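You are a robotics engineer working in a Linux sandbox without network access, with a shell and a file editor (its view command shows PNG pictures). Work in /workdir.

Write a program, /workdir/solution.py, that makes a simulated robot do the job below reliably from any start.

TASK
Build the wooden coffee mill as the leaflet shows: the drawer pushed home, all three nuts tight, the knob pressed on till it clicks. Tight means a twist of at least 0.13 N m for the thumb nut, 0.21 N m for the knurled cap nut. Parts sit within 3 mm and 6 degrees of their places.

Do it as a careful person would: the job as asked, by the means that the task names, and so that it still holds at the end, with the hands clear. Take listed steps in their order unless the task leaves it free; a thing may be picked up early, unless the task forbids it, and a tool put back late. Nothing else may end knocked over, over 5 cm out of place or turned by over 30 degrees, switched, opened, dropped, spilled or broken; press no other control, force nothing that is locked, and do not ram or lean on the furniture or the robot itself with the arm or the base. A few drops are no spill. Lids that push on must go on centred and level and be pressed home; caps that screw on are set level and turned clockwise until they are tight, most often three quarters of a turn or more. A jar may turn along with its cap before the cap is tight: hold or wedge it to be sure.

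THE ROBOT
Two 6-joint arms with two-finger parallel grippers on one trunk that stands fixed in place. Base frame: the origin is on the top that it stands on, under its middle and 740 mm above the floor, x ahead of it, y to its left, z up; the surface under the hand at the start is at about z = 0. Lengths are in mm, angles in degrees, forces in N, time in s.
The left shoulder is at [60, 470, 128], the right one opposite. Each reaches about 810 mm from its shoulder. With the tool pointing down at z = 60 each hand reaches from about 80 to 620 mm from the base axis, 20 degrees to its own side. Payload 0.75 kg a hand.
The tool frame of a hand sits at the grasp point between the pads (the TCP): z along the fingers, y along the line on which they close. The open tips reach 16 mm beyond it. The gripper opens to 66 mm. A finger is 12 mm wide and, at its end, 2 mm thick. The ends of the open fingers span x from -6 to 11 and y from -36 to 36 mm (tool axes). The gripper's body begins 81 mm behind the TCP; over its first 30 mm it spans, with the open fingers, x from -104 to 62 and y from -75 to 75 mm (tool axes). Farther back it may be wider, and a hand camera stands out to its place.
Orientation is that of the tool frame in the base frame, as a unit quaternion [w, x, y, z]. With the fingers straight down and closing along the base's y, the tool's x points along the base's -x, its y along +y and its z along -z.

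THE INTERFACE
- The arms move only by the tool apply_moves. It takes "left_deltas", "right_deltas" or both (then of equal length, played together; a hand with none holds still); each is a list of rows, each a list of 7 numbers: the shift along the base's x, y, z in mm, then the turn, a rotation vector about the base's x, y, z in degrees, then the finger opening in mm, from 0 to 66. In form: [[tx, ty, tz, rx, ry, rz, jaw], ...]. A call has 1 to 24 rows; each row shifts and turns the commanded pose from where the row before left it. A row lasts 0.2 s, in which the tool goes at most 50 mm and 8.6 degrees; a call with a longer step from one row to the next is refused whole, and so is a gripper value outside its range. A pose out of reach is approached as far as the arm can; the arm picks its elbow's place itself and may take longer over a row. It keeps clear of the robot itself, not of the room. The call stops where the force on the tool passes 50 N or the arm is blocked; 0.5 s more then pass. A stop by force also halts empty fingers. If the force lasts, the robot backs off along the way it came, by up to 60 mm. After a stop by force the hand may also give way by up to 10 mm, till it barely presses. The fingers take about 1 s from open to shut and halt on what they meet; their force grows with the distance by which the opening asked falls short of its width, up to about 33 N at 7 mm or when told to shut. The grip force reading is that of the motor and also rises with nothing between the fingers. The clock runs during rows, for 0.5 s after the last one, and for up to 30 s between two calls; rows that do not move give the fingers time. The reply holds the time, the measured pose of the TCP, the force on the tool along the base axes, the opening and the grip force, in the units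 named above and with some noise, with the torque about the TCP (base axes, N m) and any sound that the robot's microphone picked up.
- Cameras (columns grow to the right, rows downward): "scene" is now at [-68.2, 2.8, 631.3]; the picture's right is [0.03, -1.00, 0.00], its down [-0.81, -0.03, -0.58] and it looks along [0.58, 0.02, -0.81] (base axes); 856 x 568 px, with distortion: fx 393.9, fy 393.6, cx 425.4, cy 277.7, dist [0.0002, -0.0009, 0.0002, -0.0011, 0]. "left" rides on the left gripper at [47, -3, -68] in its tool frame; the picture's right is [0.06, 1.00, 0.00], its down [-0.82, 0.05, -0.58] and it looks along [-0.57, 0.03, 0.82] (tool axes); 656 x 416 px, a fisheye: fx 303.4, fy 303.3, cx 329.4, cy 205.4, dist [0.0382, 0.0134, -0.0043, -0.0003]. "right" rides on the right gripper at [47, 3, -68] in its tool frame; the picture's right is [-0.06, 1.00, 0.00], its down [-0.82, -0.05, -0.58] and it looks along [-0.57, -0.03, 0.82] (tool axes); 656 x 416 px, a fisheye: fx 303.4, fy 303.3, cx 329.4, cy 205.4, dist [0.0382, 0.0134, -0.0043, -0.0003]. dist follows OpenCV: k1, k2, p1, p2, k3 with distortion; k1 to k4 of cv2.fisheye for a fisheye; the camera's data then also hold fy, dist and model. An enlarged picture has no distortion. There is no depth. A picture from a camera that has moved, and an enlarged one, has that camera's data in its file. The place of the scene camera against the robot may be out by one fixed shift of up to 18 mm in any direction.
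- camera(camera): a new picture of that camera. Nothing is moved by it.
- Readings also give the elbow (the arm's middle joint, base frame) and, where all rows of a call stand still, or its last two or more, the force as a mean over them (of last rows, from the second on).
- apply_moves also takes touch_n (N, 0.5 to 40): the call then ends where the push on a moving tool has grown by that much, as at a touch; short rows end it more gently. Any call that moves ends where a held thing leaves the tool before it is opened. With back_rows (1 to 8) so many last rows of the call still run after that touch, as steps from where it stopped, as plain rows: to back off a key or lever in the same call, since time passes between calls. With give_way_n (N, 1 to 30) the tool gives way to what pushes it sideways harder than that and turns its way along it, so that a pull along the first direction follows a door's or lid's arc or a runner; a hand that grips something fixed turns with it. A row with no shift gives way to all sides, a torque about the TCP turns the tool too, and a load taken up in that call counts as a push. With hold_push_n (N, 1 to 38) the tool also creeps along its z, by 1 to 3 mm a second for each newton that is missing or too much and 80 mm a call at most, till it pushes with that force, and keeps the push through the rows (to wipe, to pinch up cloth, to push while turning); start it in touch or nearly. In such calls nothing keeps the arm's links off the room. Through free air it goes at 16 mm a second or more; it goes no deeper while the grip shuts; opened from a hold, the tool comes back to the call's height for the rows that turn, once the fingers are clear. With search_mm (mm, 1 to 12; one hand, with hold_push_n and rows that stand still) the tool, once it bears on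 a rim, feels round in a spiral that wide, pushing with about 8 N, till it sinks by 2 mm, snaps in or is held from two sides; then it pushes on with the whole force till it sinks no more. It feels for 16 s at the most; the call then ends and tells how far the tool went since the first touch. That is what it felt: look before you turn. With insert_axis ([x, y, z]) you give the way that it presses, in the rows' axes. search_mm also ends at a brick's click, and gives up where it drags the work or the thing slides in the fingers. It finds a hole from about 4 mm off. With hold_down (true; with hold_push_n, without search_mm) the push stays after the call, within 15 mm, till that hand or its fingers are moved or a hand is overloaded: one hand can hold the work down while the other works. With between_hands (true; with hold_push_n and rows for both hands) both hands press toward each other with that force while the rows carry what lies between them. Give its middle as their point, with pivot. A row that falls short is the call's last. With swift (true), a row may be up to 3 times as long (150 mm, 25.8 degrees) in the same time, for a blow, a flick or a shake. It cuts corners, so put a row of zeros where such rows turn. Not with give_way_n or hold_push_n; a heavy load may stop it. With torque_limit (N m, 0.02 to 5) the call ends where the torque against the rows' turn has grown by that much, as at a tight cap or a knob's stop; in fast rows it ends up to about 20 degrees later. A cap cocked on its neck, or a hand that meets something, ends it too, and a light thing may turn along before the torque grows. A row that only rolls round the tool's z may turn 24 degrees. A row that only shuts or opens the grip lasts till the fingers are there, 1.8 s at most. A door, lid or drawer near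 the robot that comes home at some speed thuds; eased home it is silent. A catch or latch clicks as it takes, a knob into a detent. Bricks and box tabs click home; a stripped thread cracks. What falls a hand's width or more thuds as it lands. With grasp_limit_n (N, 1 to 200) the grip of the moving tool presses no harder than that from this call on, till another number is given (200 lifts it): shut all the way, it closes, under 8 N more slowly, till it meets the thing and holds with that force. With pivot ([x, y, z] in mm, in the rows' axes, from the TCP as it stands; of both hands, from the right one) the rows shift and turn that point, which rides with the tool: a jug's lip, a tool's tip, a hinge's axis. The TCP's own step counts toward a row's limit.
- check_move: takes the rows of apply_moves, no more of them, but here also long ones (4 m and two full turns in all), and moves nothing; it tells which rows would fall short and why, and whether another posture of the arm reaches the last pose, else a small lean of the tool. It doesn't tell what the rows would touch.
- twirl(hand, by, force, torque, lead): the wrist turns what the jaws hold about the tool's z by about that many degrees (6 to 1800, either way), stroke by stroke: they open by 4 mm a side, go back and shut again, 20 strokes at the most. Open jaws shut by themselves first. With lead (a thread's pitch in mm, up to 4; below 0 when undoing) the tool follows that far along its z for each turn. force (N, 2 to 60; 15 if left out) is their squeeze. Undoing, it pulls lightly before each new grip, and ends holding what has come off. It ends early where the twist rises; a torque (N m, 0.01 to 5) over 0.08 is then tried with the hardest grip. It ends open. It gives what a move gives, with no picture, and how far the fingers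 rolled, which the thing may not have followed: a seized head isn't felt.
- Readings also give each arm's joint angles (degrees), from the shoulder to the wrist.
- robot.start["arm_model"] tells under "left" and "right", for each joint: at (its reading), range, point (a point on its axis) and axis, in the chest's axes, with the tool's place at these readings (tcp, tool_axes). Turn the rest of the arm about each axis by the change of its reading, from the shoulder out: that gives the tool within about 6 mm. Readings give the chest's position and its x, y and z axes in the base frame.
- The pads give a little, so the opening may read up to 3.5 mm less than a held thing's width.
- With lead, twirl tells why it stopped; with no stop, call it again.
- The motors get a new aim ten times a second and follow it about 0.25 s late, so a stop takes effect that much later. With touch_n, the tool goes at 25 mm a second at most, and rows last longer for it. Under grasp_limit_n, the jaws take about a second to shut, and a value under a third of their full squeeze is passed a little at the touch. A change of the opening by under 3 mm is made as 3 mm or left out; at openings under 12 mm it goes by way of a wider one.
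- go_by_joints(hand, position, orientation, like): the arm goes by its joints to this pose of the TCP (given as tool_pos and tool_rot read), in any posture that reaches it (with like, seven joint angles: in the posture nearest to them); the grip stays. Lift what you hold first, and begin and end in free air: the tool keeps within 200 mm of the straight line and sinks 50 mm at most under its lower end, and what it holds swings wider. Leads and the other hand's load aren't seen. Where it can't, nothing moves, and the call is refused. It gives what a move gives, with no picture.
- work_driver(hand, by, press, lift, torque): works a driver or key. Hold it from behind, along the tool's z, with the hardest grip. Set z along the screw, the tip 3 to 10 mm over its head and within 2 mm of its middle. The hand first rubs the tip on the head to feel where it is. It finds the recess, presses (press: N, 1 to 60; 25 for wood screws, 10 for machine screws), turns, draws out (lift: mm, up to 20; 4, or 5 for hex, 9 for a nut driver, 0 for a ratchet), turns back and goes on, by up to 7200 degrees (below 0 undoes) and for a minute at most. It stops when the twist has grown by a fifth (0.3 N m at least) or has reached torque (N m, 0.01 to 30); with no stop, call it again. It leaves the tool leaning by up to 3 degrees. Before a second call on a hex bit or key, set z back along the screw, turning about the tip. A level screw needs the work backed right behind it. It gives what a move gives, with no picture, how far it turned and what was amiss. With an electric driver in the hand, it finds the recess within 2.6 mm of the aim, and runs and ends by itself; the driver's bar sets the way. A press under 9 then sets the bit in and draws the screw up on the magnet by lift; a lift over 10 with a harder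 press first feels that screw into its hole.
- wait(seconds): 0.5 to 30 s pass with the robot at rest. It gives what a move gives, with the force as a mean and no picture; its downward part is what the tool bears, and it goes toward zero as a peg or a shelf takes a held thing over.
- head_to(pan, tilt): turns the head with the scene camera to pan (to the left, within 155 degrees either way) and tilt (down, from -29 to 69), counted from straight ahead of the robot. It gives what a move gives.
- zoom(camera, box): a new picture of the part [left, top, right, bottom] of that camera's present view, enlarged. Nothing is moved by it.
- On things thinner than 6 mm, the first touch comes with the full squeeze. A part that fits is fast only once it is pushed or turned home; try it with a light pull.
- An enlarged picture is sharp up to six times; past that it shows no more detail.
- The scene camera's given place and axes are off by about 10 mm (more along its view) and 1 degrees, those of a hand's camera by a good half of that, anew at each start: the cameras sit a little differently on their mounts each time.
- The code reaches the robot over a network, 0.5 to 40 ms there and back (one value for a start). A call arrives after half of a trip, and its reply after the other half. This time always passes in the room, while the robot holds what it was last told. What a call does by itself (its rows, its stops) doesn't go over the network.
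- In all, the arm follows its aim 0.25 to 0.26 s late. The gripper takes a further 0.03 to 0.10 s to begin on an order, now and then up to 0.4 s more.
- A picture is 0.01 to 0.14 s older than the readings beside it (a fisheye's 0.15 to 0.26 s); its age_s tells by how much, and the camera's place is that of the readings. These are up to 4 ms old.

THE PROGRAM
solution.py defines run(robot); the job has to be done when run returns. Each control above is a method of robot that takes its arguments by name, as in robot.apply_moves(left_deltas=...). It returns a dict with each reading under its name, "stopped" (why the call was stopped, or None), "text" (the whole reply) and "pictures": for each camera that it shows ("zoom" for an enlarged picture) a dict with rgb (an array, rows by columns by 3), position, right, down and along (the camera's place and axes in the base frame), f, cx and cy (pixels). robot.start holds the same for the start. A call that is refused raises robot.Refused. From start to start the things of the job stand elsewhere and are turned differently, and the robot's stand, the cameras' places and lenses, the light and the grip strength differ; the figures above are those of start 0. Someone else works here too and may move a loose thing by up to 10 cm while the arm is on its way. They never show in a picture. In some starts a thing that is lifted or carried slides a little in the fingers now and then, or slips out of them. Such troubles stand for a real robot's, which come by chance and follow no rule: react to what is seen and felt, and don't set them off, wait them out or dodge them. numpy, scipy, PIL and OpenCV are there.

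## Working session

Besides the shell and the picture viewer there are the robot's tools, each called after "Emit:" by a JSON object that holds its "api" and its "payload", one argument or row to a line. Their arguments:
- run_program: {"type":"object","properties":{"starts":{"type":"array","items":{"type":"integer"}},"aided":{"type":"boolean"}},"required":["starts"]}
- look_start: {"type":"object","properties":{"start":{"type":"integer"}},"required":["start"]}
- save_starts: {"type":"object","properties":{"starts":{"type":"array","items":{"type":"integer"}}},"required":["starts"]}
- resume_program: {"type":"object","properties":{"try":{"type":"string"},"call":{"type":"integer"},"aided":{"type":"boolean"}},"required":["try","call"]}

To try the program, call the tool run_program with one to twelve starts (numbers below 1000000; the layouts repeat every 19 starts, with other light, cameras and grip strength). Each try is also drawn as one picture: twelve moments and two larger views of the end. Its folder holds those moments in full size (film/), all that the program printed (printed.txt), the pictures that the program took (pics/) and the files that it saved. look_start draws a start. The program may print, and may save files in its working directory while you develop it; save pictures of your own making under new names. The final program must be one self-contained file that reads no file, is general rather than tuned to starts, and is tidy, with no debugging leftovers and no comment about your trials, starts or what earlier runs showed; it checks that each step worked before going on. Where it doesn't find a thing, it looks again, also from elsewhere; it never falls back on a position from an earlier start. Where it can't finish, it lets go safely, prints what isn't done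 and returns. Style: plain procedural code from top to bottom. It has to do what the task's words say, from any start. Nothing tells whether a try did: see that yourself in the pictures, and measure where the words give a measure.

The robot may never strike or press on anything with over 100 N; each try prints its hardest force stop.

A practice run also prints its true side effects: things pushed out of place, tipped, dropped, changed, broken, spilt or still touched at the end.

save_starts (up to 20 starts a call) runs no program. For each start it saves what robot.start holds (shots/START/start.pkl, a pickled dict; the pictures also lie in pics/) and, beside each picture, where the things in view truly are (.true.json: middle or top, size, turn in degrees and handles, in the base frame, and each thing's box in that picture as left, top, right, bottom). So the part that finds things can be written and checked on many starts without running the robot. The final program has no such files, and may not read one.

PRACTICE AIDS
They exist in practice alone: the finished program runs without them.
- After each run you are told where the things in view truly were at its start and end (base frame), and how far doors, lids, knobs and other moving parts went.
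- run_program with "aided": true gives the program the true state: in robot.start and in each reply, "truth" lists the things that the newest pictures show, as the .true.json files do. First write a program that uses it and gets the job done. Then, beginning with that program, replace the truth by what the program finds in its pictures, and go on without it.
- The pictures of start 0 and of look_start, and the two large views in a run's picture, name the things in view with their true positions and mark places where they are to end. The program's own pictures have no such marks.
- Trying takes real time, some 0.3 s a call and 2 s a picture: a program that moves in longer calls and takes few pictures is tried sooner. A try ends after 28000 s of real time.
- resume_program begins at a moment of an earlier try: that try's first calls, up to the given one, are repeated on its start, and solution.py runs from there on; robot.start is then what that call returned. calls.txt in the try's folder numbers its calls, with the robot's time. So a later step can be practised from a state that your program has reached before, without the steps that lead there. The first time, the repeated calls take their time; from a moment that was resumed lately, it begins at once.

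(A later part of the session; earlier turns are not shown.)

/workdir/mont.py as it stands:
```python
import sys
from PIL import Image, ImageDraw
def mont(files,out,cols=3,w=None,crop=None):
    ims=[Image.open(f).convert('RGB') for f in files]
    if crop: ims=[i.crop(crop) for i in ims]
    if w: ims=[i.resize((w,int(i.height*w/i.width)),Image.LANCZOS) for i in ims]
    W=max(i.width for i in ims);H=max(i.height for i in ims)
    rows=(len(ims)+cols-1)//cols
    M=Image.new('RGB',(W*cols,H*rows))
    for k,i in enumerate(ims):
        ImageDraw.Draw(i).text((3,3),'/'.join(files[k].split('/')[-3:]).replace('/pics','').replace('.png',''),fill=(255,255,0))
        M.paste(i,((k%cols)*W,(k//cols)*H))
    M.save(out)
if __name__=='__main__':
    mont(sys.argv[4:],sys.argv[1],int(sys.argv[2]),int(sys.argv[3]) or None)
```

Emit:
{"api": "run_program", "payload": {
  "starts": [0],
  "aided": true
}}

```text
start 0: the program ran to its end; ended at 153 s after 162 calls; force stops 0; side effects: none; picture: runs/004_start0/film.png
truly, at the start (base frame, mm): mill case middle [362.0, -84.0, 78.0], turned 114.0 degrees; burr shaft middle [281.0, 112.0, 56.0], turned 138.0 degrees; ring burr middle [194.0, 269.0, 9.0], turned 91.0 degrees; mill hopper middle [511.0, 220.0, 25.0], turned -118.0 degrees; bearing bridge middle [380.0, 194.0, 5.0], turned 107.0 degrees; nylon collar middle [343.0, -357.0, 6.0], turned -111.0 degrees; notched wheel middle [197.0, 53.0, 4.0], turned 173.0 degrees; mill crank middle [176.0, -228.0, 12.0], turned 77.0 degrees; mill drawer middle [504.0, -402.0, 20.0], turned -108.0 degrees; thumb nut middle [388.0, 295.0, 6.0], turned 55.0 degrees; thumb nut middle [515.0, -85.0, 6.0], turned -132.0 degrees; knurled cap nut middle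 [487.0, -142.0, 9.0], turned 137.0 degrees; crank knob middle [272.0, 50.0, 14.0], turned 156.0 degrees; shaft block middle [452.0, 61.0, 8.0], turned -92.0 degrees; leaflet middle [660.0, -91.0, 132.0], turned -93.0 degrees
truly, at the end (base frame, mm): mill case middle [362.0, -84.0, 78.0], turned 114.0 degrees; burr shaft middle [281.0, 112.0, 56.0], turned 138.0 degrees; ring burr middle [194.0, 269.0, 9.0], turned 91.0 degrees; mill hopper middle [511.0, 220.0, 25.0], turned -118.0 degrees; bearing bridge middle [380.0, 194.0, 5.0], turned 107.0 degrees; nylon collar middle [343.0, -357.0, 6.0], turned -111.0 degrees; notched wheel middle [197.0, 53.0, 4.0], turned 173.0 degrees; mill crank middle [176.0, -228.0, 12.0], turned 77.0 degrees; mill drawer middle [504.0, -402.0, 20.0], turned -108.0 degrees; thumb nut middle [388.0, 295.0, 6.0], turned 55.0 degrees; thumb nut middle [515.0, -85.0, 6.0], turned -132.0 degrees; knurled cap nut middle [487.0, -142.0, 9.0], turned 137.0 degrees; crank knob middle [272.0, 50.0, 14.0], turned 156.0 degrees; shaft block middle [452.0, 61.0, 8.0], turned -92.0 degrees
its own (656, 656, 3)
look [362, -84, 90] [ 304.18 -184.14  184.63]
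105 zoom right [362, -84, 90] [186, 113, 483, 410] 1.75 times; it has an f, cx and cy of its own (656, 656, 3)
106 zoom right [362, -84, 85] [265, 188, 404, 326] 4.43 times; it has an f, cx and cy of its own (656, 656, 3)
look [504.0, -402.0, 20.0] [ 383.97 -363.     52.  ]
111 zoom right [504.0, -402.0, 20.0] [220, 205, 462, 416] 2.19 times; it has an f, cx and cy of its own (656, 656, 3)
look [504.0, -402.0, 20.0] [ 453.78 -488.99   55.24]
116 zoom right [504.0, -402.0, 20.0] [212, 169, 478, 416] 1.97 times; it has an f, cx and cy of its own (656, 656, 3)
look [176.0, -228.0, 12.0] [ 265.89 -248.75   41.51]
121 zoom right [176.0, -228.0, 12.0] [216, 179, 462, 416] 2.15 times; it has an f, cx and cy of its own (656, 656, 3)
122 zoom right [167, -267, 5] [358, 238, 458, 338] 5.65 times; it has an f, cx and cy of its own (656, 656, 3)
123 zoom right [185, -189, 12] [219, 252, 319, 352] 5.58 times; it has an f, cx and cy of its own (656, 656, 3)
look [176.0, -228.0, 12.0] [ 153.89 -222.9    81.87]
128 zoom right [176.0, -228.0, 12.0] [178, 0, 461, 210] 1.85 times; it has an f, cx and cy of its own (656, 656, 3)
129 zoom right [167, -267, 5] [351, 15, 451, 115] 4.86 times; it has an f, cx and cy of its own (656, 656, 3)
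look [436, -199, 9] [ 389.87 -278.9    38.51]
134 zoom right [436, -199, 9] [286, 249, 393, 355] 5.49 times; it has an f, cx and cy of its own (656, 656, 3)
look [281.0, 112.0, 56.0] [212.18 194.02  59.85]
140 zoom left [281.0, 112.0, 56.0] [187, 214, 457, 416] 1.94 times; it has an f, cx and cy of its own (656, 656, 3)
141 zoom left [281, 112, 95] [260, 357, 382, 416] 4.54 times; it has an f, cx and cy of its own (656, 656, 3)
142 zoom left [281, 112, 12] [271, 234, 376, 339] 5.72 times; it has an f, cx and cy of its own (656, 656, 3)
look [511.0, 220.0, 25.0] [386.88 291.66  45.75]
147 zoom left [511.0, 220.0, 25.0] [227, 261, 407, 416] 3.02 times; it has an f, cx and cy of its own (656, 656, 3)
look [380.0, 194.0, 5.0] [332.74 179.55  51.91]
152 zoom left [380.0, 194.0, 5.0] [173, 67, 487, 380] 1.72 times; it has an f, cx and cy of its own (656, 656, 3)
look [194.0, 269.0, 9.0] [194.   361.26  38.51]
157 zoom left [194.0, 269.0, 9.0] [248, 231, 389, 372] 4.06 times; it has an f, cx and cy of its own (656, 656, 3)
look [272.0, 50.0, 14.0] [195.2   84.19  37.77]
162 zoom left [272.0, 50.0, 14.0] [259, 233, 387, 362] 4.51 times; it has an f, cx and cy of its own (656, 656, 3)
```

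```bash
cd /workdir; head -84 runs/004_start0/printed.txt | sed 's/  */ /g' | awk 'NR<=26||NR%2==0||NR>72' | sed 's/\] \[[^[]*$/]/'; ls runs/004_start0/pics/*zoom.png | tr '\n' ' ' | sed 's/runs.004_start0.pics.//g'; python3 mont.py m.png 3 0 $(ls runs/004_start0/pics/*zoom.png | sed -n '7,12p');python3 mont.py m2.png 3 0 $(ls runs/004_start0/pics/*zoom.png | sed -n '13,18p');python3 mont.py m3.png 3 0 $(ls runs/004_start0/pics/*zoom.png | sed -n '19,26p')
```

```text
0.4 [ 0.4 -0.1 0.3 0. 0.2 -0.1] [0. 0.5 0.1 0.4 0.2 0.5]
0.4 [ 0.6 -0.1 0.8 0.6 0.8 0.1] [0.2 0.9 0. 0.2 0. 0.7]
0.4 [ 1. -0.1 0.8 0.9 1. 0.6] [0.2 1.3 0.4 0.3 0.2 0.6]
0.4 [1.3 0.2 1.4 1.4 1.6 1. ] [0.3 1.4 0.2 0.2 0. 0.6]
0.4 [1.8 0.8 1.4 1.8 1.6 1.6] [0.2 1.2 0.6 0.2 0.4 0.4]
0.4 [2.2 0.9 2. 2.2 2.2 1.9] [0.2 1.5 0.4 0.2 0.2 0.5]
0.4 [2.7 1.4 2.4 2.5 2.4 2.4] [0.1 1.4 0.4 0.3 0.4 0.4]
0.4 [3.1 1.5 3.2 3.1 3.2 2.8] [0.1 1.7 0. 0.1 0. 0.4]
-0.4 [3. 1.5 3.3 2.9 2.9 2.7] [-0.2 1.3 -0.5 -0.1 -0.1 0.1]
-0.4 [2.7 1.5 2.8 2.4 2.3 2.5] [-0.3 0.9 -0.4 0. 0.1 -0.1]
-0.4 [2.3 1.5 2.4 2. 1.9 2. ] [-0.3 0.5 -0.4 0. 0.1 0. ]
-0.4 [1.7 1.5 2.1 1.9 1.6 1.5] [-0.1 0.1 -0.5 -0.3 0. 0.1]
-0.4 [1.2 1.3 1.6 1.5 1.1 1. ] [ 0. -0.1 -0.4 -0.3 0.1 0.2]
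-0.4 [0.8 1. 1.1 1.2 0.7 0.6] [ 0. -0.2 -0.3 -0.4 0.1 0.2]
-0.4 [0.7 0.5 0.8 0.5 0.5 0.3] [-0.3 -0.1 -0.4 -0.1 -0.1 0.1]
-0.4 [ 0.1 0.4 0.1 0.2 -0. -0.3] [-0.1 -0.4 -0.1 -0.2 -0. 0.3]
-0.4 [-0.4 0.3 -0.9 -0.2 -1. -0.9] [-0. -0.7 0.5 -0.2 0.6 0.5]
-0.4 [-0.9 0. -1.6 -0.4 -1.5 -1.4] [ 0.1 -0.8 0.8 -0.4 0.7 0.6]
-0.4 [-1.1 -0.5 -1.7 -1. -1.5 -1.7] [-0.1 -0.7 0.5 -0.2 0.3 0.5]
-0.4 [-1.7 -1.2 -2. -1.3 -2. -2.1] [ 0.1 -0.4 0.4 -0.3 0.4 0.5]
-0.4 [-1.9 -1.4 -2.5 -1.8 -2.6 -2.5] [-0.1 -0.6 0.5 -0.2 0.6 0.5]
-0.4 [-2.5 -1.7 -3. -1.9 -2.9 -3.1] [ 0.1 -0.7 0.6 -0.5 0.5 0.7]
-0.4 [-2.8 -2.3 -3.3 -2.4 -3.3 -3.5] [-0. -0.5 0.5 -0.4 0.5 0.7]
-0.4 [-3.2 -2.3 -4.3 -2.8 -4.1 -3.6] [-0. -0.9 1.1 -0.4 0.9 0.4]
0.4 [-3.1 -2.4 -4.2 -2.7 -3.6 -3.6] [ 0.3 -0.4 1.4 -0.1 0.8 0.8]
0.4 [-2.7 -2.4 -3.7 -2.5 -3. -3.2] [0.3 0. 1.3 0.1 0.6 0.8]
0.4 [-1.9 -2.4 -2.7 -1.8 -2.1 -2.2] [0.3 0.8 1.1 0.2 0.5 0.6]
0.4 [-1.1 -2.1 -1.5 -0.7 -1.4 -1.6] [ 0.3 1.3 0.7 -0.1 0.6 0.8]
0.4 [-0.1 -1.2 -0.7 -0.3 -0.4 -0.5] [0.1 1.2 0.7 0.3 0.4 0.5]
0.4 [ 0.7 -0.4 0.2 0.6 0.4 0.4] [0.1 1.2 0.6 0.2 0.4 0.4]
0.4 [1.3 0.5 1.1 1.5 1.3 1.3] [0.3 1.1 0.5 0.1 0.3 0.3]
0.4 [2.3 1.1 2.1 2.3 2.1 1.9] [0.1 1.3 0.3 0.1 0.3 0.5]
0.4 [3. 1.4 3.3 3.3 3. 2.7] [ 0.2 1.8 -0.1 -0.1 0.2 0.5]
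-0.2 [3. 1.4 3.3 3.1 2.7 2.8] [-0.2 1.4 -0.5 -0.3 0.1 0. ]
-0.2 [2.5 1.4 2.5 2.6 2. 2.3] [-0.1 1. -0.1 -0.2 0.4 0.1]
-0.2 [2.1 1.4 2.4 2.2 1.9 1.8] [-0.1 0.6 -0.4 -0.2 0.1 0.2]
-0.2 [1.6 1.3 1.6 1.9 1.3 1.3] [ 0. 0.3 0. -0.3 0.3 0.3]
-0.2 [1.3 1.3 1.4 1.4 1. 1.1] [-0.1 -0.1 -0.2 -0.2 0.2 0.1]
-0.2 [0.7 1. 1. 1.1 0.6 0.5] [ 0.1 -0.2 -0.2 -0.3 0.2 0.3]
-0.2 [0.5 0.6 0.4 0.5 0.2 0.2] [-0.1 -0.2 0. -0.1 0.2 0.2]
-0.2 [ 0.1 0.4 0. 0.1 -0.3 -0.4] [-0.1 -0.4 0. -0.1 0.3 0.4]
-0.2 [-0.3 0. -0.6 -0.1 -0.8 -0.8] [-0.1 -0.4 0.2 -0.3 0.4 0.4]
-0.2 [-0.7 -0.5 -0.8 -0.6 -1.1 -1.2] [-0.1 -0.3 -0. -0.2 0.3 0.4]
0.2 [-0.7 -0.5 -0.9 -0.3 -1.1 -1.1] [ 0.3 0.1 0.5 -0.1 0.7 0.7]
0.2 [-0.3 -0.5 -0.7 0.2 -0.4 -0.6] [ 0.3 0.5 0.7 -0.2 0.4 0.6]
0.2 [ 0.1 -0.4 -0.3 0.4 -0.1 -0.2] [ 0.3 0.8 0.7 -0. 0.5 0.6]
0.2 [ 0.7 -0.3 0. 0.4 0.1 0.5] [0.1 1.1 0.8 0.4 0.7 0.3]
0.2 [1. 0.2 0.2 0.9 0.5 0.9] [0.2 1. 1. 0.3 0.7 0.3]
0.2 [1.4 0.5 0.7 1.5 1. 1.1] [0.2 1.1 0.9 0.1 0.6 0.5]
-2 [-0.5 0. -0.8 -0.2 -1.2 -0.7] [ 0.1 -0.4 0.4 -0.2 0.8 0.3]
0 [-0.5 -0.3 -0.8 -0.2 -1.1 -0.7] [ 0.1 -0.1 0.4 -0.2 0.7 0.3]
0 [-0.5 -0.3 -0.8 -0.2 -1.1 -0.7] [ 0.1 -0.1 0.4 -0.2 0.7 0.3]
2 [1.7 0.2 0.8 1.2 0.6 1. ] [-0.1 1.4 0.8 0.4 1. 0.6]
0 [1.7 0.2 0.8 1.3 0.7 1. ] [-0.1 1.4 0.8 0.3 0.9 0.6]
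0 [1.7 0.2 0.8 1.3 0.7 1. ] [-0.1 1.4 0.8 0.3 0.9 0.6]
-1 [ 0.5 0.2 0.5 0.9 -0. 0.1] [ 0.1 0.4 0.1 -0.3 0.6 0.5]
1 [1.3 0.2 1.2 1.6 0.8 0.9] [ 0.3 1.4 0.4 -0. 0.8 0.7]
-1 [0.6 0.2 1.1 0.9 0.6 0.1] [ 0. 0.4 -0.5 -0.3 0. 0.5]
1 [1.6 0.2 1. 1.2 0.8 1.1] [0. 1.4 0.6 0.4 0.8 0.5]
0 [1.6 0.2 1. 1.2 0.8 1.2] [0. 1.4 0.6 0.4 0.8 0.4]
0 [1.6 0.2 1. 1.2 0.8 1.2] [0. 1.4 0.6 0.4 0.8 0.4]
102_zoom.png 103_zoom.png 104_zoom.png 105_zoom.png 106_zoom.png 107_zoom.png 113_zoom.png 114_zoom.png 120_zoom.png 121_zoom.png 127_zoom.png 133_zoom.png 139_zoom.png 140_zoom.png 141_zoom.png 147_zoom.png 148_zoom.png 154_zoom.png 161_zoom.png 162_zoom.png 163_zoom.png 169_zoom.png 175_zoom.png 181_zoom.png 186_zoom.png 
```

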